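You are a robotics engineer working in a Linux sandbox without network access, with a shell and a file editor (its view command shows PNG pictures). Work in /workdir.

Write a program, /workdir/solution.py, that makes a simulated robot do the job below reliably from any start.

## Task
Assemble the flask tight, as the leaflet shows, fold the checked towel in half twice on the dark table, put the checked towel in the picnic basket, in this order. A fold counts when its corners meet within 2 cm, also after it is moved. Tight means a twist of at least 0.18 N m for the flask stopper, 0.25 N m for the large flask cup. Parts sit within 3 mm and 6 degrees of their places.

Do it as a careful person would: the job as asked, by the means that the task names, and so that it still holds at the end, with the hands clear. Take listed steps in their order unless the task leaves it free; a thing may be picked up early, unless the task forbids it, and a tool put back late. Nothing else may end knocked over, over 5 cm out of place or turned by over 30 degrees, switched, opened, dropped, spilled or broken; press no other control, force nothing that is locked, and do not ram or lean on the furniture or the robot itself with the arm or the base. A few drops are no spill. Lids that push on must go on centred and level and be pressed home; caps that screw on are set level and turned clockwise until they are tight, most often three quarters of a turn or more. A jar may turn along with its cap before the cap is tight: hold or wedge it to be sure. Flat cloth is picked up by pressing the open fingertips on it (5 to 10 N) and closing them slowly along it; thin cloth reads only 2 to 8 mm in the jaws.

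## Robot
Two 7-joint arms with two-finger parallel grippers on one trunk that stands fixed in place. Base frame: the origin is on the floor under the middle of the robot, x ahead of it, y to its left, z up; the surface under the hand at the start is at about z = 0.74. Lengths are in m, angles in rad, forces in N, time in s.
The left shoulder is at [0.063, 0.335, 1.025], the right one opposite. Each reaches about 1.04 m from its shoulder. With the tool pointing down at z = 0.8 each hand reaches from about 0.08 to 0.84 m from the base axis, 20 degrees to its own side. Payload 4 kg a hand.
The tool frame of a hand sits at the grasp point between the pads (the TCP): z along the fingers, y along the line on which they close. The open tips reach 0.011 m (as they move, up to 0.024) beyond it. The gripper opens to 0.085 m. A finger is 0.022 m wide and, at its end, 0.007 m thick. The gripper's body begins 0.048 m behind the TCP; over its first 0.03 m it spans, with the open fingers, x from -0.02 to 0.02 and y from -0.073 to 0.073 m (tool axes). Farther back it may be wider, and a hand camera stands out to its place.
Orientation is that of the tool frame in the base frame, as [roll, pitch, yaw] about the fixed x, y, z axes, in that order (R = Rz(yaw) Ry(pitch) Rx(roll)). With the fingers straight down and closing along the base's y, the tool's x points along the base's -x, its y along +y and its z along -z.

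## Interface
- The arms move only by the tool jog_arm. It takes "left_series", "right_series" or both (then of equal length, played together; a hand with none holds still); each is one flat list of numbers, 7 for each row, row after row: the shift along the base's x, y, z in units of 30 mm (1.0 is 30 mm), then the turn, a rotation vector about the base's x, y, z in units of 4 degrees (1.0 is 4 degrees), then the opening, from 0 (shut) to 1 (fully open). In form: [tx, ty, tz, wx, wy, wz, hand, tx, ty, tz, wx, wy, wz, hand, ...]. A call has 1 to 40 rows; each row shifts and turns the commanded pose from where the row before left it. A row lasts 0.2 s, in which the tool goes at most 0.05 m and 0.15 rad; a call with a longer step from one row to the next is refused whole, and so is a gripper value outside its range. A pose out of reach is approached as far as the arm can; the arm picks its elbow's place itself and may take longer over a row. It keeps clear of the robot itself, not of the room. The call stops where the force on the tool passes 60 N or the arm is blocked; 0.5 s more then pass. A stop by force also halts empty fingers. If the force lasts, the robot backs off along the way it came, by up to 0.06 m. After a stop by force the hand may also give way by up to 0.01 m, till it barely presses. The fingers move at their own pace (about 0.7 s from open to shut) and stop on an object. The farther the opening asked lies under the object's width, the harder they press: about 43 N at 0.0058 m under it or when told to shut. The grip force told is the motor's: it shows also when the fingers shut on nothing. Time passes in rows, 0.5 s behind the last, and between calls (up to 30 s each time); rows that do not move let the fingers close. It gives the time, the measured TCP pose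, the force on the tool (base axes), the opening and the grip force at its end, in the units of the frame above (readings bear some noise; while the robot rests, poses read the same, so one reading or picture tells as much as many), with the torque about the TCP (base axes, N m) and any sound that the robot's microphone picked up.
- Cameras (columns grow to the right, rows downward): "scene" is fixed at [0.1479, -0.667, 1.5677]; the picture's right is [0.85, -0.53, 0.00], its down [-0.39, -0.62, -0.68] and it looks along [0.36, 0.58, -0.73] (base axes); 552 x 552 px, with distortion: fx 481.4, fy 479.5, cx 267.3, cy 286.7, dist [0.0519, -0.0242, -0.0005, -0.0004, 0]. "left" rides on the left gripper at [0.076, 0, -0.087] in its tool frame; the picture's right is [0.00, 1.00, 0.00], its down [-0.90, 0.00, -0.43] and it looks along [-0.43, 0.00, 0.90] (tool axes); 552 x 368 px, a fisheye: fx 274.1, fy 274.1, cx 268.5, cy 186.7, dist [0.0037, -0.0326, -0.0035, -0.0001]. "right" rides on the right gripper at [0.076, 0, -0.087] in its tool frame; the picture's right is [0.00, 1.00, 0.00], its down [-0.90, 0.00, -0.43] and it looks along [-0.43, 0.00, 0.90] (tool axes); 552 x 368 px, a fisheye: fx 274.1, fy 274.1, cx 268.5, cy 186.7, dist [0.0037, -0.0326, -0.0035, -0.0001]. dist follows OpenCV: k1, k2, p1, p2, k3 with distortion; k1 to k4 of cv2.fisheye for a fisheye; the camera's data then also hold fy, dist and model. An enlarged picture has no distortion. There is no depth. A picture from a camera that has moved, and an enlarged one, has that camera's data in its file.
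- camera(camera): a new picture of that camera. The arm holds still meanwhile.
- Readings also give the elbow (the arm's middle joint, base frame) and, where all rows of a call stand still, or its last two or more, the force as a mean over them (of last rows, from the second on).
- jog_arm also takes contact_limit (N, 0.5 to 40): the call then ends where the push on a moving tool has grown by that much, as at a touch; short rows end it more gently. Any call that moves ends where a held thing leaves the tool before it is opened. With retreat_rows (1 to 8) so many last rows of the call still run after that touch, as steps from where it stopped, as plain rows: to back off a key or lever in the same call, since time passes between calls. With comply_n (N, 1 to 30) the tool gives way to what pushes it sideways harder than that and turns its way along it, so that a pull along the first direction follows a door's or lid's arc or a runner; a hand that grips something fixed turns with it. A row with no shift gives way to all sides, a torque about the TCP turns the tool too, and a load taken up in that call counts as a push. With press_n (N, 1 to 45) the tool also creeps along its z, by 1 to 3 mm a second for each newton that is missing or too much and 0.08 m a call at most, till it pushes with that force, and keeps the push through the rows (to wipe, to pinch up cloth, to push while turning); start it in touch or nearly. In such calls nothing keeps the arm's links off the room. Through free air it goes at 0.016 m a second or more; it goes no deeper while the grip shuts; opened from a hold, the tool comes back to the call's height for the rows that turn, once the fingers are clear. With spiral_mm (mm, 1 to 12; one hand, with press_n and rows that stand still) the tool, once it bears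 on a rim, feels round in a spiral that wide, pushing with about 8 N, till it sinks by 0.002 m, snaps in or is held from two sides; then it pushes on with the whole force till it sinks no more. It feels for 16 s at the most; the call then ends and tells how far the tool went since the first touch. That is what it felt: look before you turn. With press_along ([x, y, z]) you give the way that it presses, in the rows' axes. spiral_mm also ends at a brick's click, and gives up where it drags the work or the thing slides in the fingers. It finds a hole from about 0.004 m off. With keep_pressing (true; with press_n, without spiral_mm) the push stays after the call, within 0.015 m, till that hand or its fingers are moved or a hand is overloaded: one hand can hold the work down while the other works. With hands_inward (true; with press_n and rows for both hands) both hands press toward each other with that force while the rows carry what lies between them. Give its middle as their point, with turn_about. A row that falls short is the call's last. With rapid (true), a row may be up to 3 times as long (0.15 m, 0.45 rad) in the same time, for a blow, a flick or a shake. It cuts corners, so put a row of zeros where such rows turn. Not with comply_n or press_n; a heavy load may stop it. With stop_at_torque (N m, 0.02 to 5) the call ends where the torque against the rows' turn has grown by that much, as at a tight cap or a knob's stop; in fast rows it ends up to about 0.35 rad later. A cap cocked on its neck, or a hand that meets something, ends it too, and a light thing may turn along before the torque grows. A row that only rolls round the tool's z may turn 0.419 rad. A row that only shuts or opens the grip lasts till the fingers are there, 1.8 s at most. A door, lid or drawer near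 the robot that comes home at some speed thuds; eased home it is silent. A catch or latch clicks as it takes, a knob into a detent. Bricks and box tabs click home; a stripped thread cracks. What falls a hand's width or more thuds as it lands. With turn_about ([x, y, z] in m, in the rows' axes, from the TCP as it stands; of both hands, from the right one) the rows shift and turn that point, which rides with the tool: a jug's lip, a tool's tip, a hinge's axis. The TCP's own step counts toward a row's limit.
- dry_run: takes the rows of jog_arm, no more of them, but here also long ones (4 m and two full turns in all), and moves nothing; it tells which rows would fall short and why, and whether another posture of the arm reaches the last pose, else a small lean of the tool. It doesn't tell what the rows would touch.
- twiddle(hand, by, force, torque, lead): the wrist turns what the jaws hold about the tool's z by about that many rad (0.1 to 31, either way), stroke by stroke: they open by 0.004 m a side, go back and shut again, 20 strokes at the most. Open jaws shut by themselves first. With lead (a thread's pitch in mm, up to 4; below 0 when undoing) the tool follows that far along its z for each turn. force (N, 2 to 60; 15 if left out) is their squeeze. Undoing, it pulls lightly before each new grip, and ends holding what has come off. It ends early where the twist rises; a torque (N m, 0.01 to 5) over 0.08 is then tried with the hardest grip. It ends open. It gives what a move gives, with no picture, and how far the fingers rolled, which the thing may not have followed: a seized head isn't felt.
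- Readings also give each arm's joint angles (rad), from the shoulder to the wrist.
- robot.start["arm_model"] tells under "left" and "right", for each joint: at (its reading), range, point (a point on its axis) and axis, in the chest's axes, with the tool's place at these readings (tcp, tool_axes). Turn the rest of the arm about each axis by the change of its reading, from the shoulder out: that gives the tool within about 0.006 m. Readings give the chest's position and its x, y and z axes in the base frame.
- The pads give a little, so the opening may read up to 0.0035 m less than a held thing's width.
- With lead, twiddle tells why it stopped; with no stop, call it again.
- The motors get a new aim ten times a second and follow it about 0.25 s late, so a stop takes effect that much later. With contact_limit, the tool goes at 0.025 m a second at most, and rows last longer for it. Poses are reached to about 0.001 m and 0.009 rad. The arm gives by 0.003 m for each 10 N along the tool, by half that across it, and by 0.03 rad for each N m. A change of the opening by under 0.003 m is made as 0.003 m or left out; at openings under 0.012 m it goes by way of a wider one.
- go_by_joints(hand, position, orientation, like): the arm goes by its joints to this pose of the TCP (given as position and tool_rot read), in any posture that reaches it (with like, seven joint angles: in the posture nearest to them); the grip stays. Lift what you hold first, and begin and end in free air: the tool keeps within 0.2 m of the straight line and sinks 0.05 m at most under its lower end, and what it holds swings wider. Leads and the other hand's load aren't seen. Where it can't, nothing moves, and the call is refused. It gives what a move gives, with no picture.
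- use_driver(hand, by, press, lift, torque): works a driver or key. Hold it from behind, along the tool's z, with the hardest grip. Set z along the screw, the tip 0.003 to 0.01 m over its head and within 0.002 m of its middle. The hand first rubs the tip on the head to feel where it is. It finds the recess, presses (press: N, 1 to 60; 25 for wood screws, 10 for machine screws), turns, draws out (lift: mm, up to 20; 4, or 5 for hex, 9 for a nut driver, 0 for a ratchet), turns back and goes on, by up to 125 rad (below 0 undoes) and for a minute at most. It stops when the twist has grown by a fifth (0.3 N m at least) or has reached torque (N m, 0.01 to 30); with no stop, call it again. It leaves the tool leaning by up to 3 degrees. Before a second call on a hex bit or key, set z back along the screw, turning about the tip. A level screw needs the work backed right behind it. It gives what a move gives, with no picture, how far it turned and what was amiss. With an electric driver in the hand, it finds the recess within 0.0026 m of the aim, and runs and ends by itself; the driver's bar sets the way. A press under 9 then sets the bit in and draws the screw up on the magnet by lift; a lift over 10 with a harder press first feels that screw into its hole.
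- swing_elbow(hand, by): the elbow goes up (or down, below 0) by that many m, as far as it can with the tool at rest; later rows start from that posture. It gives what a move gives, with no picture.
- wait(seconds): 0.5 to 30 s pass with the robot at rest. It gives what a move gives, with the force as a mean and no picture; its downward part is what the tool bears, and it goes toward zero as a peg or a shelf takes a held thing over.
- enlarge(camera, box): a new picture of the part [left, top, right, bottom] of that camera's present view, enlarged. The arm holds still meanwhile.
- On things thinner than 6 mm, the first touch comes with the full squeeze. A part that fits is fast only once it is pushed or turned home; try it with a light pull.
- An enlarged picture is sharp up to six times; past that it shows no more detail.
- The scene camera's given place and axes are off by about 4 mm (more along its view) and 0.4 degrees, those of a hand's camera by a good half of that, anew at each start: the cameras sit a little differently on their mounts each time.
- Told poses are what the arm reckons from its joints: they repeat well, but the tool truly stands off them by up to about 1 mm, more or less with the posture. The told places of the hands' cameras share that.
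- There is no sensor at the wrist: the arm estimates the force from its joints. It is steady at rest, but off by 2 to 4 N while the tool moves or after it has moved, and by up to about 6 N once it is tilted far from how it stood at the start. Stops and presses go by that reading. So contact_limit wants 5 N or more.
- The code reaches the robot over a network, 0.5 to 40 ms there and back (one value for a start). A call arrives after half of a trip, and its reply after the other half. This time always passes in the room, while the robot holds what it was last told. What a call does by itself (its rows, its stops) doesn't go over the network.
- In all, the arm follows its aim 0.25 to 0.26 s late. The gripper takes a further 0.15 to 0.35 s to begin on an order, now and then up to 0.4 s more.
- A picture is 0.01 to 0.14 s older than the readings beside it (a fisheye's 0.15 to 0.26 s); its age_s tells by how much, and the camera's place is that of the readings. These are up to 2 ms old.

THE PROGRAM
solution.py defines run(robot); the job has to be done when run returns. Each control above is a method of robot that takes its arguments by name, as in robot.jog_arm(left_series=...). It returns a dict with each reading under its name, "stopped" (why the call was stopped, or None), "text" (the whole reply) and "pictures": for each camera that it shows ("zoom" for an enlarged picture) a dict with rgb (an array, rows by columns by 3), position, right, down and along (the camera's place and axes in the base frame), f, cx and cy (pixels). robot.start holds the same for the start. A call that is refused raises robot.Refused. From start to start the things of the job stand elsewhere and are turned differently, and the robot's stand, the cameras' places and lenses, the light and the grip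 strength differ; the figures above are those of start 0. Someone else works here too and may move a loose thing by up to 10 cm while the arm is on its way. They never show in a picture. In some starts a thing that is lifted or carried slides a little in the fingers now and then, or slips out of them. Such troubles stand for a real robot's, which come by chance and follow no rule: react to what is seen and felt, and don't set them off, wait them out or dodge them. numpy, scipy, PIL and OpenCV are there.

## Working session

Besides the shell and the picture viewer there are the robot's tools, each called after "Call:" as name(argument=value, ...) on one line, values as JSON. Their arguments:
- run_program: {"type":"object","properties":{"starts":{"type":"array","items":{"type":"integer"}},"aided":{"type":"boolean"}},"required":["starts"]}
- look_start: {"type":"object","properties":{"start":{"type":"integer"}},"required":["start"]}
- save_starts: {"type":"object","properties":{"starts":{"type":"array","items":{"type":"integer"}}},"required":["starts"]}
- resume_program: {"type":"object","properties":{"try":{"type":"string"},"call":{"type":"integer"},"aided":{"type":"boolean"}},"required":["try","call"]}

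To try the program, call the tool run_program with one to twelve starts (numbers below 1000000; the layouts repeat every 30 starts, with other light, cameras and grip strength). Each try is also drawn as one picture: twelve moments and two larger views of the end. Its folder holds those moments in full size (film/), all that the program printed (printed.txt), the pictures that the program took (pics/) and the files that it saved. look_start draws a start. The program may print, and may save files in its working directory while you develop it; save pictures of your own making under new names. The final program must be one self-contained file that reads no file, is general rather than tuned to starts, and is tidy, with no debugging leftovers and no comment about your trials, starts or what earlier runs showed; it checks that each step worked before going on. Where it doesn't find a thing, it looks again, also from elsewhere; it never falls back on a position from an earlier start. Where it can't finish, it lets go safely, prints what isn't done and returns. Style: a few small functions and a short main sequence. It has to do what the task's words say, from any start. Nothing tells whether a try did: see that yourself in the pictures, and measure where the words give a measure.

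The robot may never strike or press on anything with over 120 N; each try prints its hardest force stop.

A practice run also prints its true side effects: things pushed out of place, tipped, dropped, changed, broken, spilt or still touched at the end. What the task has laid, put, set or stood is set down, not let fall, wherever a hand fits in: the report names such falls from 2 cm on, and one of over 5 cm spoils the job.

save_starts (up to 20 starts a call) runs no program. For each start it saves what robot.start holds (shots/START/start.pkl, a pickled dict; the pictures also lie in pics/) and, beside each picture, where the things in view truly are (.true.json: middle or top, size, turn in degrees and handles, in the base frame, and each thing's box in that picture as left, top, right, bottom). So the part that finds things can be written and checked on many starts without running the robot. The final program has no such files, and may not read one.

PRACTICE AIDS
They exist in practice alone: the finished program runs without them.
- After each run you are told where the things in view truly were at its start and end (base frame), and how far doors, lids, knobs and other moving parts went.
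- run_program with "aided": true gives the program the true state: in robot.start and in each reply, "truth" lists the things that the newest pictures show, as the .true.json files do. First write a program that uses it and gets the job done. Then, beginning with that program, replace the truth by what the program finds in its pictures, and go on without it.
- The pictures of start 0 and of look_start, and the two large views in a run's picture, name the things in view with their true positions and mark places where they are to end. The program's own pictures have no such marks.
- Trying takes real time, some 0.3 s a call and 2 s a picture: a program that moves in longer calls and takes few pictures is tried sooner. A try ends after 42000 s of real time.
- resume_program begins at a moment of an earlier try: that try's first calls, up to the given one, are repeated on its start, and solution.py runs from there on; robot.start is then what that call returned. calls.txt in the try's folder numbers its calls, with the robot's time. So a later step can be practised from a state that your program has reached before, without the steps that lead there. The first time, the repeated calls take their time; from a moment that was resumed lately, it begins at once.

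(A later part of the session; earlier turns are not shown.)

```bash
cd /workdir && sed -n 900,1400p final.py
```

```text
    if room < -0.012:
        raise Failure(f"there is no room to turn the {name} upright")
    return place


def pad_point(height, pitch, width):
    """The point between the pads (tool axes) that takes a thing at this height; for a low one, their lower corner."""
    inset = min(0.011, (height - 0.002) / (np.cos(pitch) + abs(np.sin(pitch))))
    return np.array([np.clip(-pitch / 0.3, -1, 1) * (0.011 - inset), 0, tip_reach(width) - inset])


def tip_up(arm, shape, xy, tilt, pitches):
    """Take the part between the fingers anew at the first pitch, lift it, and set it down at the second."""
    width, height = 2 * shape.grip[0], grip_height(shape, tilt)
    first, second = (np.array([arm.attitude[0], pitch, 0]) for pitch in pitches)
    arm.grip(width + 0.008)
    play({arm: [(at(xy, height) - tool_axes(attitude) @ pad_point(height, attitude[1], width), attitude)
                for attitude in np.linspace(arm.attitude, first, 16)[1:]]})
    arm.grip(0)
    rested = at(xy, grip_height(shape, tilt - np.ptp(pitches))) - tool_axes(second) @ pad_point(height, first[1], width)
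    above = at(rested, np.hypot(*shape.grip) + 0.035)
    if not holds(arm) or not (arm.go(above, step=0.02) and arm.go(above, second)):
        raise Mishap(f"the {arm.load.part.name} got away")
    arm.go(rested - 0.003 * UP, contact_limit=7)


def lying_grasp(arm, table, thing):
    """A fallen part as a lump that is taken from above, and the attitude for that (camera toward its top at best) or None."""
    part, height = thing.part, grip_height(SHAPES[thing.part.name], thing.tilt)
    top = part.height if thing.tilt == UPSIDE_DOWN else height + part.radius
    lump = Thing(thing.xy, part._replace(radius=max(part.radius, part.height / 2), waist=SHAPES[part.name].grip[0],
                                         height=top, hold=top - height + 0.011))
    attitudes = (grasp_attitude(arm, table, lump, yaws=thing.toward + np.arange(-2 * np.pi, 5, step))
                 for step in ([0.15] if thing.tilt == UPSIDE_DOWN else [2 * np.pi, np.pi]))
    return lump, next((attitude for attitude in attitudes if attitude is not None), None)


def stand_up(arm, table, thing):
    """Carry a fallen part to a roomy place and turn it upright there, in one or two strokes.
    A flask that is held with its neck away from the camera is only laid there, to be taken the other way round."""
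    part, tilt, (lump, attitude) = thing.part, thing.tilt, lying_grasp(arm, table, thing)
    turns = [tilt] if tilt < UPSIDE_DOWN else [2.0] if part is SEAL else [LYING, LYING]
    forward = tilt == UPSIDE_DOWN or np.cos(attitude[0] - thing.toward) > 0
    pitches = turns[0] * np.array([-0.35, 0.65] if forward else [0.65, -0.35])
    pick(arm, table, lump, attitude)
    xy, yaw = turning_place(arm, table, part.name, pitches, (0.025, max(0.025, part.height / 2)))
    lower(arm, table, xy, np.array([yaw, 0, 0]))
    for done in range(len(turns) if forward or part.name != FLASK.name else 0):
        tip_up(arm, SHAPES[part.name], xy, tilt - sum(turns[:done]), pitches)
    arm.load, table.things[part.name] = None, Thing(xy, part, None)
    arm.grip(open_width(lump.part))
    arm.go(arm.aim - 0.06 * arm.axes[:, 2])
    arm.go(at(arm.aim, max(part.height + 0.05, 0.15)))
    arm.go(attitude=[yaw, 0, 0])


def pick_up_fallen(arms, table, thing):
    """Stand a fallen part up with the nearer arm that can take it; if neither can, move its nearest neighbour away."""
    for arm, other in sorted((arms, arms[::-1]), key=lambda pair: length(thing.xy - pair[0].shoulder[:2])):
        if lying_grasp(arm, table, thing)[1] is not None:
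            rest(other, table)
            return stand_up(arm, table, thing)
    standing = {name: length(other.xy - thing.xy) for name, other in table.things.items() if other.tilt == 0}
    if min(standing.values(), default=1) > 0.14:
        raise Failure(f"the {thing.part.name} lies where no hand can take it")
    name = min(standing, key=standing.get)
    move(arms, table, name, table.spots(name, table.things[name].xy, 0.15))


def find(arm, other, table, name):
    """Locate a thing with this arm, and get it upright if it has fallen over."""
    for _ in range(7):
        rest(other, table)
        if elbow_astray(arm) and not arm.load:
            rest(arm, table)
        thing = locate(arm, table, name)
        if thing.tilt == 0:
            return thing
        if arm.load:
            raise Mishap(f"the {name} has fallen over")
        pick_up_fallen((arm, other), table, thing)
    raise Failure(f"the {name} would not stand")


def move(arms, table, name, spots):
    """Carry a thing to the first of these places that one of the arms can bring it to."""
    arms = sorted(arms, key=lambda arm: length(table.things[name].xy - arm.shoulder[:2]))
    thing = find(*arms, table, name)
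    grasps = [(arm, grasp_attitude(arm, table, thing, pitch)) for pitch in LEANS for arm in arms]
    for xy in spots:
        for arm, attitude in grasps:
            if attitude is not None and grasp_attitude(arm, table, Thing(xy, thing.part), attitude[1]) is not None:
                if arm is not arms[0] and length(find(*arms[::-1], table, name).xy - thing.xy) > 0.008:
                    raise Mishap(f"the {name} was shifted")
                pick(arm, table, table.things[name], attitude)
                return put_down(arm, table, [xy])
    raise Failure(f"neither hand can move the {name}")


def recover(arms, table):
    """After a mishap: stand a held part on the table, or note where one was lost."""
    for arm in arms:
        if arm.load:
            part = arm.load.part
            if holds(arm):
                put_down(arm, table, table.spots(part.name, arm.aim[:2], 0.11))
            else:
                table.things[part.name] = Thing(arm.position[:2], part)
                let_go(arm)
            table.things[part.name] = Thing(table.things[part.name].xy, table.parts[part.name], None)


def persist(arms, table, step, *arguments):
    """Do a step, starting it anew after each mishap."""
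    for _ in range(8):
        try:
            recover(arms, table)
            return step(arms, table, *arguments)
        except Mishap as mishap:
            print(f"{mishap}; trying again")
    raise Failure(f"{step.__name__} kept going wrong")


# ---------------------------------------------------------------- assembling the flask

def workable(arms, table, xy, margin=0.0):
    """Whether the first arm can build on a flask here while the second holds it from the side."""
    builder, holder = (length(xy - arm.shoulder[:2]) for arm in arms)
    return np.min([builder - 0.355, 0.605 - builder, holder - 0.725, 0.975 - holder,
                   table.grid.lookup(table.to_tall, xy) - 0.145, xy[..., 0] - table.front - 0.04], 0) > margin


def work_spots(arms, table):
    spots = table.spots(FLASK.name, table.things[FLASK.name].xy, 0.12)
    return spots[workable(arms, table, spots, 0.007)]


def share_roles(arms, table):
    """(builder, holder): the arm that can take more of the parts builds."""
    def merit(pair):
        within = sum(grasp_attitude(pair[0], table, table.things[part.name]) is not None for part in PARTS)
        return len(work_spots(pair, table)) > 0, within

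    return max((arms, arms[::-1]), key=merit)


def calibrate(arm, table, point, sight, glances=()):
    """Find a camera's sideways error by looking down on a point from three sides, and its error in height
    by glancing at the point from these poses; sight() tells where the point seems to be."""
    attitudes = [np.array([bearing(point - arm.shoulder) + turn, 0, 0]) for turn in (-1.4, 0, 1.4)]
    equations, sightings = [], []
    for position, attitude in [(lens_over(point, attitude), attitude) for attitude in attitudes] + list(glances):
        travel(arm, table, position, attitude, pause=3)
        axes = tool_axes(attitude)
        sightings.extend(sight())
        equations.extend(np.hstack([np.eye(2), axes[:2] - np.outer(slant(position + axes @ LENS - point), axes[2])]))
    solution = np.linalg.lstsq(equations, sightings, rcond=1e-6)[0]
    if length(equations @ solution - sightings) > 0.0015 + 0.001 * len(glances):
        raise Mishap("the camera's sightings disagree")
    arm.lens_error += solution[2:]


def calibrate_on_flask(arms, table):
    def sight():
        seen = measure(arms[0], flask)
        if not seen:
            raise Mishap("the flask went out of sight")
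        return seen.xy

    flask = find(*arms, table, FLASK.name)
    calibrate(arms[0], table, at(flask.xy, FLASK.height), sight)


def set_up(arms, table, apart):
    """Stand the flask where both arms can work on it, unless it is there and so far from the loose parts."""
    xy = table.things[FLASK.name].xy
    if table.things[FLASK.name].tilt != 0 or not workable(arms, table, xy) or table.apart(xy, [FLASK.name]) < apart:
        move(arms, table, FLASK.name, work_spots(arms, table))


def in_hand(arm):
    """The edges on the load's top as the hand camera sees them, on a grid that is fixed in the hand."""
    part, hang = arm.load
    arm.go(pause=1)
    top, cells = (hang - part.height) * UP, Grid([-part.rim - 0.008] * 2, [part.rim + 0.008] * 2, 0.0003).xy
    camera = dict(arm.close_up(arm.position + arm.axes @ top, part.rim + 0.012), position=LENS, **arm.lens_axes)
    view = np.sqrt(sample(camera, top + cells @ np.eye(2, 3)))
    edges = np.sqrt(length(np.concatenate(np.gradient(cv2.GaussianBlur(view, (0, 0), 1.5), axis=(0, 1)), -1)))
    return edges, length(cells)


def slip(part, before, after):
    """How far the load's top has shifted between two sights of it in the hand."""
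    (first, radius), (second, _), inner = before, after, (slice(20, -20),) * 2
    rims = np.min([np.abs(radius - rim) for rim in rims_of(part)], 0) < 0.005
    match = cv2.matchTemplate(second, np.float32((first - first[rims].mean()) * rims)[inner], cv2.TM_CCORR)
    return 0.0003 * length(np.subtract(cv2.minMaxLoc(match)[3], 20))


def take(arms, table, part):
    """The builder takes a part with its fingers upright, once it stands where that can be done."""
    builder = arms[0]
    if grasp_attitude(builder, table, table.things[part.name]) is None:
        spots = table.spots(part.name, table.things[FLASK.name].xy, 0.12)
        move(arms, table, part.name, (xy for xy in spots if grasp_attitude(builder, table, Thing(xy, part)) is not None))
    thing = find(*arms, table, part.name)
    attitude = grasp_attitude(builder, table, thing)
    if attitude is None:
        raise Mishap(f"the {part.name} got out of reach")
    pick(builder, table, thing, attitude)


def lower_onto(arm, xy, depth):
    """Lower the TCP over the flask, feeling for the way in if need be; True if it bears at that height.
    A thread may take hold somewhat higher."""
    for spiral, slack in ((0, 0.003), (3, 0.007 if arm.load.part.thread else 0.003)):
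        if spiral:
            arm.go(pause=2, press_n=8, spiral_mm=spiral)
            xy = arm.position[:2]
        touched = not arm.go(at(xy, depth - 0.012), pause=1, contact_limit=7)
        if not holds(arm) or arm.position[2] - TABLE < depth + slack:
            return touched and holds(arm)
    return False


def retrieve(arm, xy, depth):
    """Feel down the flask for a load that slipped out over it, and take hold of it again; True if it was there."""
    part, felt = arm.load.part, False
    for height in np.arange(depth, max(arm.position[2] - TABLE, depth) + 0.001, 0.005)[::-1]:
        arm.grip(open_width(part))
        free = arm.go(at(xy, height), contact_limit=7)
        arm.grip(0)
        if felt or not free:
            break
        felt = holds(arm)
    if not holds(arm):
        arm.grip(open_width(part))
    return holds(arm)


def seat(arm, table, flask):
    """Lower the load to its place on the flask. The sleeve slides the last of its way by itself."""
    (part, hang), xy = arm.load, flask.xy
    over, attitude = flask.part.height + hang, np.array([bearing(xy - arm.shoulder[:2]), 0, 0])
    depth = max(part.seat + part.thread + hang, flask.part.height - PALM)
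    travel(arm, table, at(xy, over + 0.025), attitude)
    arm.settle(at(xy, over + 0.01), attitude)
    if holds(arm) and lower_onto(arm, xy, depth):
        if part is not SLEEVE:
            arm.go(pause=3, press_n=10)
    elif holds(arm) or retrieve(arm, xy, depth) or part is not SLEEVE:
        arm.go(at(arm.aim, over + 0.02), step=0.015)
        raise Mishap(f"the {part.name} did not go on")


def hold_flask(holder, table, xy):
    """Take the flask by its sleeve from the side and press it to the table; returns the way back."""
    def approach(turn):
        attitude = np.array([bearing(xy - holder.shoulder[:2]) + turn, 1.35, 0])
        back = -np.append(heading(attitude[0]), 0)
        return [(at(xy, height) + out * back, attitude) for out, height in ((0.2, 0.37), (0.1, 0.115), (0, 0.092))]

    ways = [way for way in map(approach, (0, 0.15, -0.15, 0.3, -0.3)) if all(holder.reaches(*pose) for pose in way)]
    ways.sort(key=lambda way: -min(hand_room(table, way, JAWS, but=[FLASK.name]), 0.015))
    holder.grip(JAWS)
    way = next((way for way in ways if holder.swing(*way[0])), None)
    if way is None:
        raise Mishap("the second hand cannot reach the flask")
    holder.go(*way[1])
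    holder.settle(*way[2])
    holder.grip(0)
    holder.go(pause=3, press_n=16, press_along=[0, 0, -1], keep_pressing=True)
    return way[::-1]


def release_flask(holder, way):
    holder.go(holder.position + 0.0003 * UP)
    holder.grip(JAWS)
    for pose in way[1:]:
        holder.go(*pose)
    holder.swing(*rest_pose(holder))


def tighten(arm, part):
    """Screw the held part down its whole thread; True once a further stroke meets the full twist at its start."""
    turned = 0
    for _ in range(4):
        reply = arm.call("twiddle", hand=arm.side, by=20, force=20, torque=TWISTS[part.name], lead=1000 * LEAD)
        arm.resync()
        arm.width = arm.opening
        turned += reply["fingers rolled"]
        if "twist at the wrist rose" in reply["text"] and reply["fingers rolled"] < 1:
            return turned > 0.7 * 2 * np.pi * part.thread / LEAD
    return False


def topped_with(part):
    """The flask once this part is on; till that is the large cup, it is taken by its own shoulder, above the ring."""
    top = part if part.seat + part.height > FLASK.height else FLASK
    height = top.seat + top.height
    topped = top._replace(name=FLASK.name, radius=FLASK.radius, height=height)
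    return topped if part is LARGE_CUP else topped._replace(waist=FLASK.waist, hold=height - RING.seat - RING.height - 0.002)


def mount(arms, table, part):
    """Take a part, seat it on the flask and, if it has a thread, tighten it."""
    builder, holder = arms
    if table.things[part.name].tilt != 0:
        find(*arms, table, part.name)
    set_up(arms, table, 0.06)
    take(arms, table, part)
    gripped, flask = in_hand(builder), find(*arms, table, FLASK.name)
    if not workable(arms, table, flask.xy):
        raise Mishap("the flask was shifted")
    if slip(part, gripped, in_hand(builder)) > 0.0015 or not holds(builder):
        raise Mishap(f"the {part.name} slid in the fingers")
    seat(builder, table, flask)
    way = hold_flask(holder, table, builder.position[:2]) if part.thread else None
    tight = not part.thread or tighten(builder, part)
    table.parts[FLASK.name] = topped = topped_with(part)
    let_go(builder)
    builder.go(at(builder.aim, topped.height + 0.04))
    table.things[FLASK.name] = Thing(builder.position[:2], topped)
    if way:
        release_flask(holder, way)
    if not tight:
        raise Failure(f"the {part.name} did not get tight")


def assemble(arms):
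    """Build the flask up from its parts, in the leaflet's order; returns it as it stands then."""
    views = survey(arms)
    table = Table(views)
    for part in (FLASK, *PARTS):
        places = candidates(part, views, lambda xy: table.holds(xy) & (table.apart(xy) > 0.035))
        table.things[part.name] = Thing(places[0] if places else np.array([table.front + 0.2, 0.2]), part)
        table.wipe(table.things[part.name].xy, part.radius)
    arms = share_roles(arms, table)
    persist(arms, table, set_up, 0.1)
    persist(arms, table, calibrate_on_flask)
    for part in PARTS:
        persist(arms, table, mount, part)
    flask = persist(arms, table, lambda arms, table: find(*arms, table, FLASK.name))
    rest_both(arms, table)
    return flask


# ---------------------------------------------------------------- seeing the towel

LONG, SHORT = 0.43, 0.313                   # the towel's sides
CHECK = 0.0391                              # the period of its checks
STRIPE = 0.008                              # from each of its middle lines to the middle of the next red stripe
PATCH = Grid([-0.024] * 2, [0.036] * 2, 0.0004).xy      # cells round one of its corners, counted along its sides

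# What the towel lies on. mix: of tones, in which it stands out from that; reach: cells within which its rim is sought.
Ground = namedtuple("Ground", "mix reach")
WOOD, WICKER = Ground((1, -0.5, -1.3), 20), Ground((1, 2, 1), 3)

# A stretch in which to look for the towel: its limits along x and its middle along y.
Zone = namedtuple("Zone", "near far y ground", defaults=[WOOD])


def look_down(arms, zone):
    """Pictures from these hands, high over the near and the far part of the zone, so that no glare is in all."""
    for arm in arms:
        arm.width = JAWS
    follow({arm: [(draw_in(arm, at(arm.aim, max(arm.aim[2] - TABLE, 0.2)), arm.attitude), arm.attitude)]
            for arm in arms}, step=0.045)
    views, apart = [], 0.17 * (len(arms) - 1)
    for ahead, pitch in ((0.08, 0.4), (0.25, 0)):
        attitude = np.array([0, pitch, 0])
        places = {arm: lens_over(at((zone.near + ahead, zone.y - apart * arm.winding), 0), attitude, 0.42) for arm in arms}
        follow({arm: [(draw_in(arm, place, attitude), attitude)] for arm, place in places.items()}, step=0.045, pause=3)
        views += [arm.picture() for arm in arms]
    for arm in filter(elbow_astray, arms):
        arm.swing(arm.aim, arm.attitude)
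    return views


def look_closely(arm, table, xy):
    """An enlarged picture of a place, taken from straight above it."""
    point = at(xy, 0.004)
    room, attitude = best_attitude(arm, table, lambda pose: [lens_over(point, pose)], arm.width, LEANS)
    if room <= 0:
        raise Mishap("the towel is out of the camera's reach")
    travel(arm, table, lens_over(point, attitude), attitude, pause=3)
    return arm.close_up(point, 0.04)


def glance_poses(arm, table, point, about):
    """Two poses at about this bearing from a point, in which the camera looks back on it at different slants."""
    def places(attitude):
        return [lens_over(point + distance * np.append(heading(side), 0), attitude, 0.14) for distance in (0.125, 0.25)]

    for side in about + np.array([0, 0.25, -0.25, 0.5, -0.5]):
        yaws = [yaw for yaw in np.arange(-3.6, 3.6, 0.1) if np.cos(yaw - side) > 0.75]
        room, attitude = best_attitude(arm, table, places, JAWS, [-0.55], yaws=yaws)
        if room > 0:
            return [(place, attitude) for place in places(attitude)]
    raise Mishap("there is no room to glance into the basket")


def calibrate_on_texture(arm, table, point, glances=()):
    def sight():
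        level = np.log(sample(arm.close_up(point, 0.055), grid.level(point[2] - TABLE)) + 8)
        views.append(cv2.GaussianBlur(level, (0, 0), 2) - cv2.GaussianBlur(level, (0, 0), 15))
        match = cv2.matchTemplate(views[-1], views[0][75:-75, 75:-75], cv2.TM_CCOEFF_NORMED)
        return grid.places(np.array(cv2.minMaxLoc(match)[3]))[0]

    grid, views = Grid(point[:2] - 0.045, point[:2] + 0.045, 0.0003), []
    calibrate(arm, table, point, sight, glances)


def local_mean(values, cells, blur):
    """Around each cell of a grid, the mean of the values in the chosen cells."""
    return ndimage.gaussian_filter(values * cells, blur) / (ndimage.gaussian_filter(1.0 * cells, blur) + 1e-9)


def cream_cells(rgb, wood):
    """Which cells of a level view look like the towel's cream squares."""
    light, red, blue = np.moveaxis(tones(rgb, wood), -1, 0)
    paler = ndimage.gaussian_filter(red, 7) - ndimage.gaussian_filter(red, 1)
    return (red < -0.15) & ((paler > 0.04) | (rgb[..., 1] > 250)) & (red + blue < 0.03) & (light > -1.1)


def checked_cells(cream, seen):
    """The largest patch of cells that lie between cream squares in most of the views that show them."""
    checked = [morph(morph(squares, cv2.MORPH_OPEN, 1), cv2.MORPH_CLOSE, 11) for squares in cream & seen]
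    pieces = blobs(morph(np.sum(checked & seen, 0) > 0.55 * seen.sum(0), cv2.MORPH_OPEN, 2))
    if not pieces or pieces[0].sum() < 3000:
        raise Mishap("the towel is not to be seen")
    return ndimage.binary_fill_holes(pieces[0])


def towel_cells(light, red, blue, cream, on_table, mix, reach):
    """The checked cells and all up to the rim round them, in a mix of tones that evens out checks and glare."""
    wicker = morph(np.ma.median(red + blue, 0).filled(0) < -0.25, cv2.MORPH_OPEN, 5)
    foreign = morph(wicker, cv2.MORPH_DILATE, 2) | light.mask.all(0)
    core = checked_cells(cream & morph(on_table, cv2.MORPH_ERODE, 2) & ~foreign, ~light.mask)
    outside = foreign | ~morph(core, cv2.MORPH_DILATE, 18)
    mixed = cv2.GaussianBlur(np.ma.median(mix[0] * light + mix[1] * red + mix[2] * blue, 0).filled(-1), (0, 0), 0.7)
    ground = local_mean(mixed, on_table & ~foreign & ~morph(core, cv2.MORPH_DILATE, 11), 12)
    cloth = local_mean(mixed, core, 12)
    bright = mixed > np.max([ground + 0.2, (ground + cloth) / 2, cloth - 0.25], 0)
    inside = largest(morph(core | bright & ~outside, cv2.MORPH_ERODE, 1))
    image = cv2.merge([np.uint8(np.clip(100 + 120 * mixed, 0, 255))] * 3)
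    cells = cv2.watershed(image, np.int32(np.where(inside, 2, outside | ~morph(inside, cv2.MORPH_DILATE, reach)))) == 2
    return ndimage.binary_fill_holes(largest(morph(morph(cells, cv2.MORPH_CLOSE, 2), cv2.MORPH_OPEN, 1)))


class Outline:
    """The towel as seen from above: the cells that it covers, and which way its checks run."""

    def __init__(self, views, table, zone):
        self.grid = grid = Grid((zone.near - 0.04, zone.y - 0.62), (zone.near + 0.46, zone.y + 0.45), 0.002)
        points = grid.level(0.003)
        x = grid.xy[..., 0]
        seen = np.array([in_view(view, points) for view in views]) & (x > zone.near - 0.02) & (x < zone.far)
        levels = [(cv2.blur(sample(view, points), (2, 2)), wood_colour(view)) for view in views]
        light, red, blue = (np.ma.array(tone, mask=~seen) for tone in np.moveaxis([tones(*level) for level in levels], -1, 0))
        cream = np.array([cream_cells(*level) for level in levels])
        self.mask = towel_cells(light, red, blue, cream, x > zone.near + 0.008, *zone.ground)
        self.handy = (x > zone.near + 0.03) & (x < zone.far - 0.04) & (table.grid.lookup(table.to_clutter, grid.xy) > 0.035)
        self.area = self.mask.sum() * grid.pitch ** 2
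        self.depth = (ndimage.distance_transform_edt(self.mask) - ndimage.distance_transform_edt(~self.mask)) * grid.pitch
        redness = red.mean(0).filled(0)
        self.checks = (redness - redness[self.mask].mean()) * (self.depth > 0.004)
        waves = {angle: np.exp(2j * np.pi / CHECK * grid.xy @ heading(angle)) for angle in np.arange(12) * np.pi / 12}
        self.grain = sum(np.exp(4j * angle) * np.abs(ndimage.gaussian_filter(self.checks * wave, 10)) ** 2
                         for angle, wave in waves.items())
        self.clear = 0.3 * np.percentile(np.abs(self.grain[self.mask]), 90)
        cells = cv2.findNonZero(self.mask.astype(np.uint8))
        self.vertices = grid.places(cv2.approxPolyDP(cv2.convexHull(cells), 4, True))
        box = grid.places(cv2.boxPoints(cv2.minAreaRect(cells)))
        self.centre = box.mean(0)
        self.ahead = unit(max(box - np.roll(box, 1, 0), key=lambda side: side[0] / length(side)))
        self.left = heading(bearing(self.ahead) + np.pi / 2)
        self.size = np.ptp(box @ np.transpose([self.ahead, self.left]), axis=0)
        self.folded = 0.88 * self.size.prod() < self.area < 0.56 * LONG * SHORT

    def edge(self, start, direction):
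        """Where a ray from this place leaves the towel."""
        across = np.multiply.outer(np.linspace(-0.02, 0.02, 11), heading(bearing(direction) + np.pi / 2))
        rays = start + across[:, None] + np.multiply.outer(np.arange(0.0005, 0.3, 0.001), direction)
        return start + direction * 0.001 * np.median((self.grid.lookup(self.depth, rays) > 0).sum(1))

    def chord(self, through, direction):
        """How wide the towel is along this line."""
        return length(self.edge(through, direction) - self.edge(through, -direction))

    def inside(self, xy, inset):
        """The place nearest to this one that lies so far inside the towel, and where a hand can pinch it."""
        places = self.grid.xy[(self.depth >= min(inset, self.depth.max())) & self.handy]
        if not len(places):
            return self.inside(xy, inset - 0.01) if inset > 0.01 else xy
        return places[np.argmin(length(places - xy))]

    def middle_line(self, guesses, across):
        """These places, shifted onto the towel's middle line by the stripe beside it; None if they are too far off."""
        offsets = self.grid.xy[self.mask] - guesses[:, None]
        waves = np.exp(2j * np.pi / CHECK * offsets @ across - (length(offsets) / 0.04) ** 2) @ self.checks[self.mask]
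```

```bash
cd /workdir && sed -n 1400,1830p final.py
```

```text
        waves = np.exp(2j * np.pi / CHECK * offsets @ across - (length(offsets) / 0.04) ** 2) @ self.checks[self.mask]
        shifts = np.angle(waves) / (2 * np.pi) * CHECK
        shifts -= np.copysign(STRIPE, np.median(shifts))
        return guesses + np.outer(shifts, across) if np.abs(shifts).max() < 0.9 * STRIPE else None

    def along_checks(self, places, angle):
        """From 1 where clear checks run at this angle, over 0 where they are blurred, to -1 where they cross it."""
        grain = self.grid.lookup(self.grain, places)
        return np.mean(np.cos(np.angle(grain) - 4 * angle) * np.minimum(np.abs(grain) / self.clear, 1))

    def corner_likeness(self, vertex):
        """How much a vertex looks like one of the towel's own corners, from 0 to 1."""
        offsets = self.grid.xy[self.mask] - vertex
        offsets = offsets[(length(offsets) < 0.07) & (length(offsets) > 0.025)]
        spread = len(offsets) * self.grid.pitch ** 2 / (0.07 ** 2 - 0.025 ** 2) * 2
        inward = bearing(offsets.sum(0))
        squareness = 1 - abs(spread - 1.62) / 0.7
        return max(squareness, 0) * max(self.along_checks(vertex + 0.05 * heading(inward), inward + np.pi / 4), 0)

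    def hem_likeness(self, first, second):
        """How much the line between two vertices looks like a long hem, by its length, course, checks and ends."""
        span, angle, line = length(second - first), bearing(second - first), np.linspace(first, second, 13)[2:-2]
        astray = np.mean(np.abs(self.grid.lookup(self.depth, line)))
        beside = line + 0.025 * self.inward(first, second)
        hem = max(self.along_checks(beside, angle), 0) * max(1 - astray / 0.025, 0)
        ends = [self.corner_likeness(vertex) for vertex in (first, second)]
        short = min(ends) * (abs(span - SHORT) < 0.02)
        return hem * (1.6 * min(span / LONG, 1) - 2 * short) + 0.8 * sum(ends) - abs(span - LONG) / 0.25

    def inward(self, first, second):
        """The direction from the line between two vertices into the towel."""
        across = heading(bearing(second - first) + np.pi / 2)
        return across if across @ (self.centre - first) > 0 else -across

    def corner(self, end, side):
        """Where the near (-1) or far (1) edge meets the left (1) or right (-1) one, and how far the cloth stays from there."""
        outward = end * self.ahead, side * self.left
        cells = self.grid.xy[self.mask]
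        inner = cells[np.argmax(cells @ sum(outward))] - 0.045 * sum(outward)
        xy = sum(self.edge(inner, direction) for direction in outward) - inner
        return xy, -float(self.grid.lookup(self.depth, xy))


def see_towel(arms, table, zone):
    views = look_down(arms, zone)
    outline = Outline(views, table, zone)
    return outline


def corner_cells(rgb):
    """Which cells of a patch round a corner show cloth."""
    depth = PATCH.min(-1)
    image = tones(rgb, np.median(rgb[depth > 0.012], 0))
    seeds = np.select([image[..., 0] + image[..., 1] < -0.55, depth > 0.012, depth > 0, depth > -0.017],
                      [cv2.GC_BGD, cv2.GC_FGD, cv2.GC_PR_FGD, cv2.GC_PR_BGD], cv2.GC_BGD)
    cv2.setRNGSeed(0)
    labels = cv2.grabCut(np.uint8(np.clip(160 + image * [100, 200, 200], 0, 255)), np.uint8(seeds),
                         None, None, None, 3, cv2.GC_INIT_WITH_MASK)[0]
    return largest(morph(morph(labels % 2, cv2.MORPH_CLOSE, 4), cv2.MORPH_OPEN, 3))


class Corner:
    """A corner of an outline as seen from close by: where its sides meet, and how far the cloth stays from there."""

    def __init__(self, arm, table, outline, end, side):
        self.rough, rough_miss = outline.corner(end, side)
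        self.inward = np.array([-end * outline.ahead, -side * outline.left])
        view = look_closely(arm, table, self.rough)
        cloth = corner_cells(self.patch(view, 0.005))
        offset = PATCH[cloth & (PATCH.max(-1) < 0.028)].min(0, initial=0.028)
        self.tip = self.rough + offset @ self.inward
        self.miss = max(length(PATCH[cloth] - offset).min(), rough_miss - 0.01)

    def patch(self, view, height):
        points = np.dstack([self.rough + PATCH @ self.inward, np.full(PATCH.shape[:2], TABLE + height)])
        return cv2.GaussianBlur(sample(view, points), (0, 0), 0.8)

    def outermost(self, view):
        """The point at mid height behind which this view shows the cloth reach farthest out over the wicker."""
        rgb, wicker = self.patch(view, 0.019), PATCH.min(-1) < -0.012
        pale = tones(rgb, np.median(rgb[wicker], 0)) @ (0.3, 1.3, 1.5)
        between = (np.percentile(pale[wicker], 90) + np.percentile(pale[PATCH.min(-1) > 0.02], 60)) / 2
        cells = PATCH[largest(morph(pale > between, cv2.MORPH_OPEN, 1))]
        return at(self.rough + cells[cells.sum(1).argmin()] @ self.inward, 0.019)

    def top(self, arm, table):
        """Where the tip of the top layer stands in the basket, by two glances across the towel."""
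        point, sights = at(self.tip, 0.015), []
        for pose in glance_poses(arm, table, point, bearing(self.inward.sum(0))):
            travel(arm, table, *pose, pause=3)
            view = arm.close_up(point, 0.05)
            tip = self.outermost(view)
            sights.append((tip, slant(view["position"] - tip)))
        (first, steep), (second, flat) = sights
        return first + np.append(steep, 1) * ((first - second)[:2] @ (flat - steep)) / length(flat - steep) ** 2


def shows_flap(arm, table, centre, sides):
    """Whether the dark line under a raised edge runs anywhere across the top of the folded towel."""
    middle, attitude = at(centre, 0.008), np.array([0, 0.25, 0])
    travel(arm, table, draw_in(arm, lens_over(middle, attitude, 0.35), attitude), attitude, pause=3)
    points = middle + Grid((-0.084, -0.056), (0.084, 0.056), 0.0007).xy @ np.column_stack([sides, (0, 0)])
    view = arm.close_up(middle, 0.15)
    red = np.log(cv2.GaussianBlur(sample(view, points)[..., 0], (0, 0), 1) + 1)
    lines = cv2.morphologyEx(red, cv2.MORPH_BLACKHAT, disc(5))
    return np.percentile(lines, 99.5) > 0.08


def corner_gap(arm, table, outline, end, side):
    """How far apart the folded towel's corners may lie at most, by their stack and the sides that run to it."""
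    stack = Corner(arm, table, outline, end, side)
    top = stack.top(arm, table) - at(stack.tip, BASKET_FLOOR + 0.001) if table.in_basket(stack.tip) else 0 * UP
    tips = np.array([Corner(arm, table, outline, *which).tip for which in ((-end, side), (end, -side))])
    depth, width = ((tips - stack.tip) * stack.inward).sum(1)
    gap = max(np.hypot(1.6 * (depth - 0.211), abs(width - SHORT / 2) + 0.004), 2.2 * stack.miss)
    return np.inf if shows_flap(arm, table, tips.mean(0), stack.inward) else max(gap, length(top))


# ---------------------------------------------------------------- handling cloth

BITE = 0.05                                 # how much cloth a pinch gathers
ABREAST = -np.pi / 2                        # bearing from the left hand to the right one when they are side by side
TILTS = sorted(((pitch, roll) for pitch in np.arange(-0.9, 1, 0.1) for roll in np.arange(-0.9, 1, 0.1)),
               key=lambda tilt: np.hypot(*tilt))[:250]


def tips_of(arm):
    return arm.position + tip_reach(arm.width) * arm.axes[:, 2]


def stance(arm, table, tips, yaw, pitch=0, roll=0):
    """The pose that puts the shut fingertips at this point, as near to this attitude as can be, or None."""
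    for turn in (0, 0.3, -0.3, 0.7, -0.7, 1.2, -1.2):
        for tilt in TILTS:
            attitude = np.array([yaw + turn, pitch + tilt[0], roll + tilt[1]])
            position = tips + 0.011 * abs(np.sin(attitude[1])) * UP - tip_reach(0) * tool_axes(attitude)[:, 2]
            if (arm.reaches(position, attitude) and arm.posture(position, attitude)[5] > 0.2
                    and hand_room(table, [(position, attitude)], BITE) > 0.003):
                return position, attitude
    return None


def follow(routes, step=0.03, pause=0, **options):
    """Lead the arms through their poses in step with each other; True if they got to the end."""
    paths = {arm: [(arm.aim, arm.attitude)] for arm in routes}
    for goals in zip(*routes.values()):
        if any(goal is None for goal in goals):
            raise Mishap("the towel is out of reach")
        count = max(len(arm.line(*goal, step, start=paths[arm][-1])) for arm, goal in zip(routes, goals))
        for arm, goal in zip(routes, goals):
            paths[arm] += arm.line(*goal, count=count, start=paths[arm][-1])
    return play({arm: poses[1:] + poses[-1:] * pause for arm, poses in paths.items()}, **options)


def lift(arms, height, **options):
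    return follow({arm: [(arm.aim + height * UP, arm.attitude)] for arm in arms}, **options)


def arms_gap(poses):
    """The least distance between the middle lines of the two forearms and hands in these poses."""
    lines = []
    for arm, (position, attitude) in poses.items():
        along = tool_axes(attitude)[:, 2]
        wrist, lean = position - 0.31 * along, arm.posture(position, attitude)[1]
        elbow = arm.shoulder + UPPER * np.append(np.sin(lean) * heading(bearing(wrist - arm.shoulder)), np.cos(lean))
        lines.append(np.vstack([np.linspace(elbow, wrist, 9), np.linspace(wrist, position - 0.1 * along, 6)]))
    return length(lines[0][:, None] - lines[1]).min()


def holding(arms, least=0.0012):
    return [arm for arm in arms if arm.width == 0 and arm.opening > least]


def squeeze(arm):
    """Give the order to shut anew if the fingers have stalled before they press."""
    if arm.read("finger_force") < 20:
        arm.grip(0.0035)
        arm.grip(0)


def gather(poses, bite):
    """Press the open fingertips on the cloth, close them along it and lift it a little."""
    for arm in poses:
        if arm.width == 0:
            arm.go(poses[arm][0] + 0.004 * UP)
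        arm.width = bite
    follow({arm: [(position + height * UP, attitude) for height in (0.03, 0.008)]
            for arm, (position, attitude) in poses.items()}, pause=2)
    widths = [bite] * 5 + [*np.arange(bite - 0.006, 0.002, -0.006), 0, 0, 0]
    rows = [float(value) for width in widths for value in (0, 0, 0, 0, 0, 0, width / JAWS)]
    next(iter(poses)).call("jog_arm", **{f"{arm.side}_series": rows for arm in poses},
                           press_n=9, press_along=[0, 0, -1])
    for arm in poses:
        arm.width = 0
        arm.resync()
    lift(poses, 0.004, pause=2)
    for arm in poses:
        squeeze(arm)
    lift(poses, 0.016, step=0.015, pause=1)


def approach(poses):
    """Bring the hands over their poses, each from its own side."""
    if any(pose is None for pose in poses.values()):
        raise Mishap("the towel is out of reach")
    for arm in poses:
        arm.width = BITE
    high = {arm: (draw_in(arm, position + [0, -0.07 * arm.winding, 0.24], attitude), attitude)
            for arm, (position, attitude) in poses.items()}
    low = {arm: (position + 0.06 * UP, attitude) for arm, (position, attitude) in poses.items()}
    if not follow({arm: [high[arm], low[arm]] for arm in poses}, step=0.045):
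        if any(length(arm.position - low[arm][0]) > 0.01 for arm in poses):
            raise Mishap("the hands were stopped on their way to the towel")


def pinch(poses, bite=BITE):
    """Pinch the cloth under the hands; one that gets none tries a wider bite."""
    for wider in (0, 0.005, 0.012, 0.02):
        gather({arm: pose for arm, pose in poses.items() if not holding([arm])}, bite + wider)
        if holding(poses, 0.015):
            break
        if len(holding(poses)) == len(poses):
            return
    release(list(poses), 0.035)
    raise Mishap("the fingers did not get the towel")


def release(arms, width=0.022):
    if not arms:
        return
    for arm in arms:
        arm.width = width
    lift(arms, 0)
    follow({arm: [(arm.aim - 0.07 * arm.axes[:, 2], arm.attitude)] for arm in arms}, step=0.02)


class Carrier:
    """Two hands that hold the towel between them and turn with it."""

    def __init__(self, arms, table):
        self.arms, self.table, self.tilts = arms, table, np.zeros((2, 2))
        self.yaws = [arm.attitude[0] - self.axis for arm in arms]
        self.span = self.distance

    @property
    def middle(self):
        return np.mean([tips_of(arm)[:2] for arm in self.arms], 0)

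    @property
    def distance(self):
        return length(tips_of(self.arms[1]) - tips_of(self.arms[0]))

    @property
    def axis(self):
        return ABREAST + wrap(bearing(tips_of(self.arms[1]) - tips_of(self.arms[0])) - ABREAST)

    def keep_pitches(self):
        self.tilts[:, 0] = [arm.attitude[1] for arm in self.arms]

    def go(self, stations, **options):
        """Lead the hands through (middle, height, axis) stations; True if they got to the end."""
        return follow({arm: [stance(arm, self.table, at(middle + side * self.span * heading(axis), height),
                                    yaw + axis, *tilt) for middle, height, axis in stations]
                       for arm, side, yaw, tilt in zip(self.arms, (-0.5, 0.5), self.yaws, self.tilts)}, **options)

    def carry(self, stations, **options):
        if not self.go(stations, **options) or len(holding(self.arms)) < 2:
            raise Mishap("the towel did not follow both hands")

    def stretch(self, zone):
        """Lift the towel over the zone and draw the hands apart till it is taut."""
        over = np.array([self.table.front + 0.13, zone.y])
        self.span -= 0.01
        if self.span < SHORT:
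            self.keep_pitches()
        self.carry([(self.middle, 0.2, (self.axis + ABREAST) / 2), (over, 0.38, ABREAST)], step=0.04)
        self.span = 0.53
        self.go([(over, 0.38, ABREAST)], contact_limit=5)
        self.span = self.distance - 0.008

    def lean(self, axis, swings):
        """From now on swing each hand's fingertips by so many rad along x and y, while the hands stand on this axis."""
        for yaw, tilt, swing in zip(self.yaws, self.tilts, swings):
            tilt += [heading(yaw + axis + side) @ swing for side in (0, np.pi / 2)]

    def lay(self, y, hang, end, height=0.004, lean=0.0, axis=ABREAST):
        """Let the towel hang before the table and draw it up over the edge, which smooths it, as far as x = end.
        Where that is too near for the whole towel, a last pull upward fetches the rest."""
        def stations(*places):
            return [(np.array([x, y]), z, axis) for x, z in places]

        front = self.table.front
        before, shortfall = max(front - 0.07, (front + STAND) / 2), max(front + hang - 0.018 - end, 0)
        self.carry(stations((before, hang + 0.02)), pause=4)
        self.carry(stations((before, 0.42 * hang), (front - 0.02, 0.36 * hang), (front + 0.06, 0.05)))
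        self.lean(axis, [(-lean, 0)] * 2)
        self.carry(stations((end - max(0.03 - 3 * shortfall, 0), height + 0.02 + 2 * shortfall), (end, height)))

    def lay_sideways(self, zone, turn):
        """Turn the towel so far and draw it out from right to left, with the hands leaning apart."""
        x, axis = min(self.table.front + 0.21, zone.far - 0.035 - self.span / 2), ABREAST + turn
        self.lean(axis, [(0.3, 0.5 * arm.winding) for arm in self.arms])
        self.carry([(np.array([x - 0.03, zone.y - 0.1]), 0.47, axis - turn / 2), (np.array([x, zone.y - 0.25]), 0.47, axis)], pause=3)
        self.carry([(np.array([x, zone.y + y]), z, axis) for y, z in ((-0.13, 0.3), (0, 0.17), (0.12, 0.05), (0.22, 0.008))])


def trail(arm, other, table, zone):
    """Lay the towel out with one hand, from that arm's side of the zone to the other."""
    rest(other, table)
    x = table.front + 0.16
    stations = [(tips_of(arm), 0.25)] + [((x, zone.y + arm.winding * y), z) for y, z in
                                         ((-0.2, 0.46), (-0.1, 0.4), (0.17, 0.06), (0.24, 0.015))]
    follow({arm: [stance(arm, table, at(xy, z), bearing(xy[:2] - arm.shoulder[:2])) for xy, z in stations]}, step=0.04)
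    release([arm])
    rest(arm, table)


# ---------------------------------------------------------------- spreading, folding and packing the towel

PATIENCE = 6000                             # seconds after which the towel is given up


def check_time(arms):
    if arms[0].clock > PATIENCE:
        raise Failure("the towel kept coming out askew")


def spans(outline):
    """The towel's width at three distances from its near edge, and its depth at three places."""
    ahead, left, centre = outline.ahead, outline.left, outline.centre
    hem = outline.edge(centre, -ahead)
    return (np.array([outline.chord(hem + depth * ahead, left) for depth in (0.04, 0.13, 0.21)]),
            np.array([outline.chord(centre + out * outline.size[1] * left, ahead) for out in (-0.42, 0, 0.42)]))


def lies_open(outline):
    """Whether the towel shows its whole length and breadth, but for a far hem that may be turned back."""
    widths, depths = spans(outline)
    return np.all(np.abs(widths - LONG) < 0.012) and np.all((depths > 0.255) & (depths < SHORT + 0.012))


def long_middle(outline):
    """The left and the right end of the open towel's long middle line, or False if its checks don't bear that out."""
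    hem = np.array([outline.edge(outline.centre + out * outline.left, -outline.ahead) for out in (0.17, 0, -0.17)])
    line = outline.middle_line(hem + (SHORT / 2 - 0.002) * outline.ahead, outline.ahead)
    return line is not None and [outline.edge(end, unit(end - other)) for end, other in (line[::2], line[::-2])]


def corners_clean(arms, table, outline, end, slack):
    """Whether neither of the near (-1) or the far (1) corners is turned in."""
    return all(Corner(arm, table, outline, end, -arm.winding).miss < slack for arm in arms)


def turned_over(outline):
    """By how much the towel is too narrow if it lies as it would with a short hem turned over, else 0."""
    widths, depths = spans(outline)
    missing = LONG - widths.min()
    return missing * (0.012 < missing < 0.085 and np.ptp(widths) < 0.05 and np.median(depths) > 0.24)


def hem_poses(arms, table, outline, first, second):
    """Poses in which the hands pinch the towel at two vertices, the left one's first; None if they can't.
    Jaws that close across a hem crease it, so they close along whatever may be a short hem if they can,
    and they keep off the very corners of a long one.
    A folded towel is pinched farther in, which takes its top layer only."""
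    axis, inward = ABREAST + wrap(bearing(second - first) - ABREAST), outline.inward(first, second)
    inboard = (second - first) * 0.085 * (length(second - first) > 0.42)
    places = [outline.inside(vertex + 0.006 * inward, 0.035 if outline.folded else 0.015)
              for vertex in (first + inboard, second - inboard)]
    across, along = (axis, axis + np.pi), (axis + np.pi / 2,) * 2
    for yaws, pitch in ((across if length(second - first) > SHORT + 0.035 else along, 0), (across, 0.35)):
        poses = {arm: stance(arm, table, at(xy, 0), yaw, pitch) for arm, xy, yaw in zip(arms, places, yaws)}
        if (all(pose is not None and length(pose[1][1:]) < 0.55 for pose in poses.values())
                and length(places[1] - places[0]) > 0.18 and arms_gap(poses) > 0.185):
            return poses
    return None


def best_poses(arms, table, outline, luck):
    """Poses for both hands at the ends of a long hem, or what comes nearest to that; None if there are none."""
    def merit(first, second):
        aslant = abs(wrap(bearing(second - first) - ABREAST))
        overhanging = (length(second - first) < 0.36) * sum(x < table.front + 0.015 for x, _ in (first, second))
        return outline.hem_likeness(first, second) - 2 * (first[0] + second[0]) - 0.1 * aslant - 1.5 * overhanging + luck()

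    pairs = [(first, second) for first in outline.vertices for second in outline.vertices
             if length(first - second) > 0.2 and first[1] - second[1] > -0.2 * length(first - second)]
    pairs.sort(key=lambda pair: -merit(*pair))
    return next(filter(None, (hem_poses(arms, table, outline, *pair) for pair in pairs[:12])), None)


def end_poses(arms, table, outline, side):
    """Poses for both hands at the ends of the left (1) or the right (-1) short hem, or None."""
    corners = [outline.corner(end, side)[0] for end in (side, -side)]
    return hem_poses(arms, table, outline, *corners) or hem_poses(arms, table, outline, *corners[::-1])


def pinch_near(arms, table, outline, tip):
    """Pinch the towel near this place with the nearer hand."""
    xy = outline.inside(tip, 0.035 if outline.folded else 0.02)
    arm, other = sorted(arms, key=lambda arm: length(xy - arm.shoulder[:2]))
    rest(other, table)
    poses = {arm: stance(arm, table, at(xy, 0), bearing(xy - arm.shoulder[:2]))}
    approach(poses)
    pinch(poses)


def spread_once(arms, table, zone, outline, luck, by_end):
    """Lay the towel out anew with both hands or, if it is too small a heap for that, pinch it with one."""
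    poses = by_end and end_poses(arms, table, outline, by_end) or best_poses(arms, table, outline, luck)
    if poses is None:
        return pinch_near(arms, table, outline, max(outline.vertices, key=lambda tip: outline.corner_likeness(tip) + luck()))
    approach(poses)
    pinch(poses)
    carrier = Carrier(arms, table)
    by_far_hem = heading(carrier.axis + np.pi / 2) @ (outline.centre - carrier.middle) < 0
    carrier.stretch(zone)
    if carrier.span > SHORT:
        carrier.lay(zone.y, SHORT, zone.far - 0.035)
    else:
        carrier.lay_sideways(zone, np.pi / 2 if by_far_hem and np.ptp(carrier.yaws) < 1 else -np.pi / 2)
    release(arms)


def shed(arms, table, zone):
    """If a hand still holds the towel, lay it out with that hand; end with both hands open."""
    keeper = holding(arms)[-1:]
    release([arm for arm in arms if arm not in keeper and arm.width == 0], BITE)
    for arm in keeper:
        trail(arm, arms[arms[0] is arm], table, zone)
```

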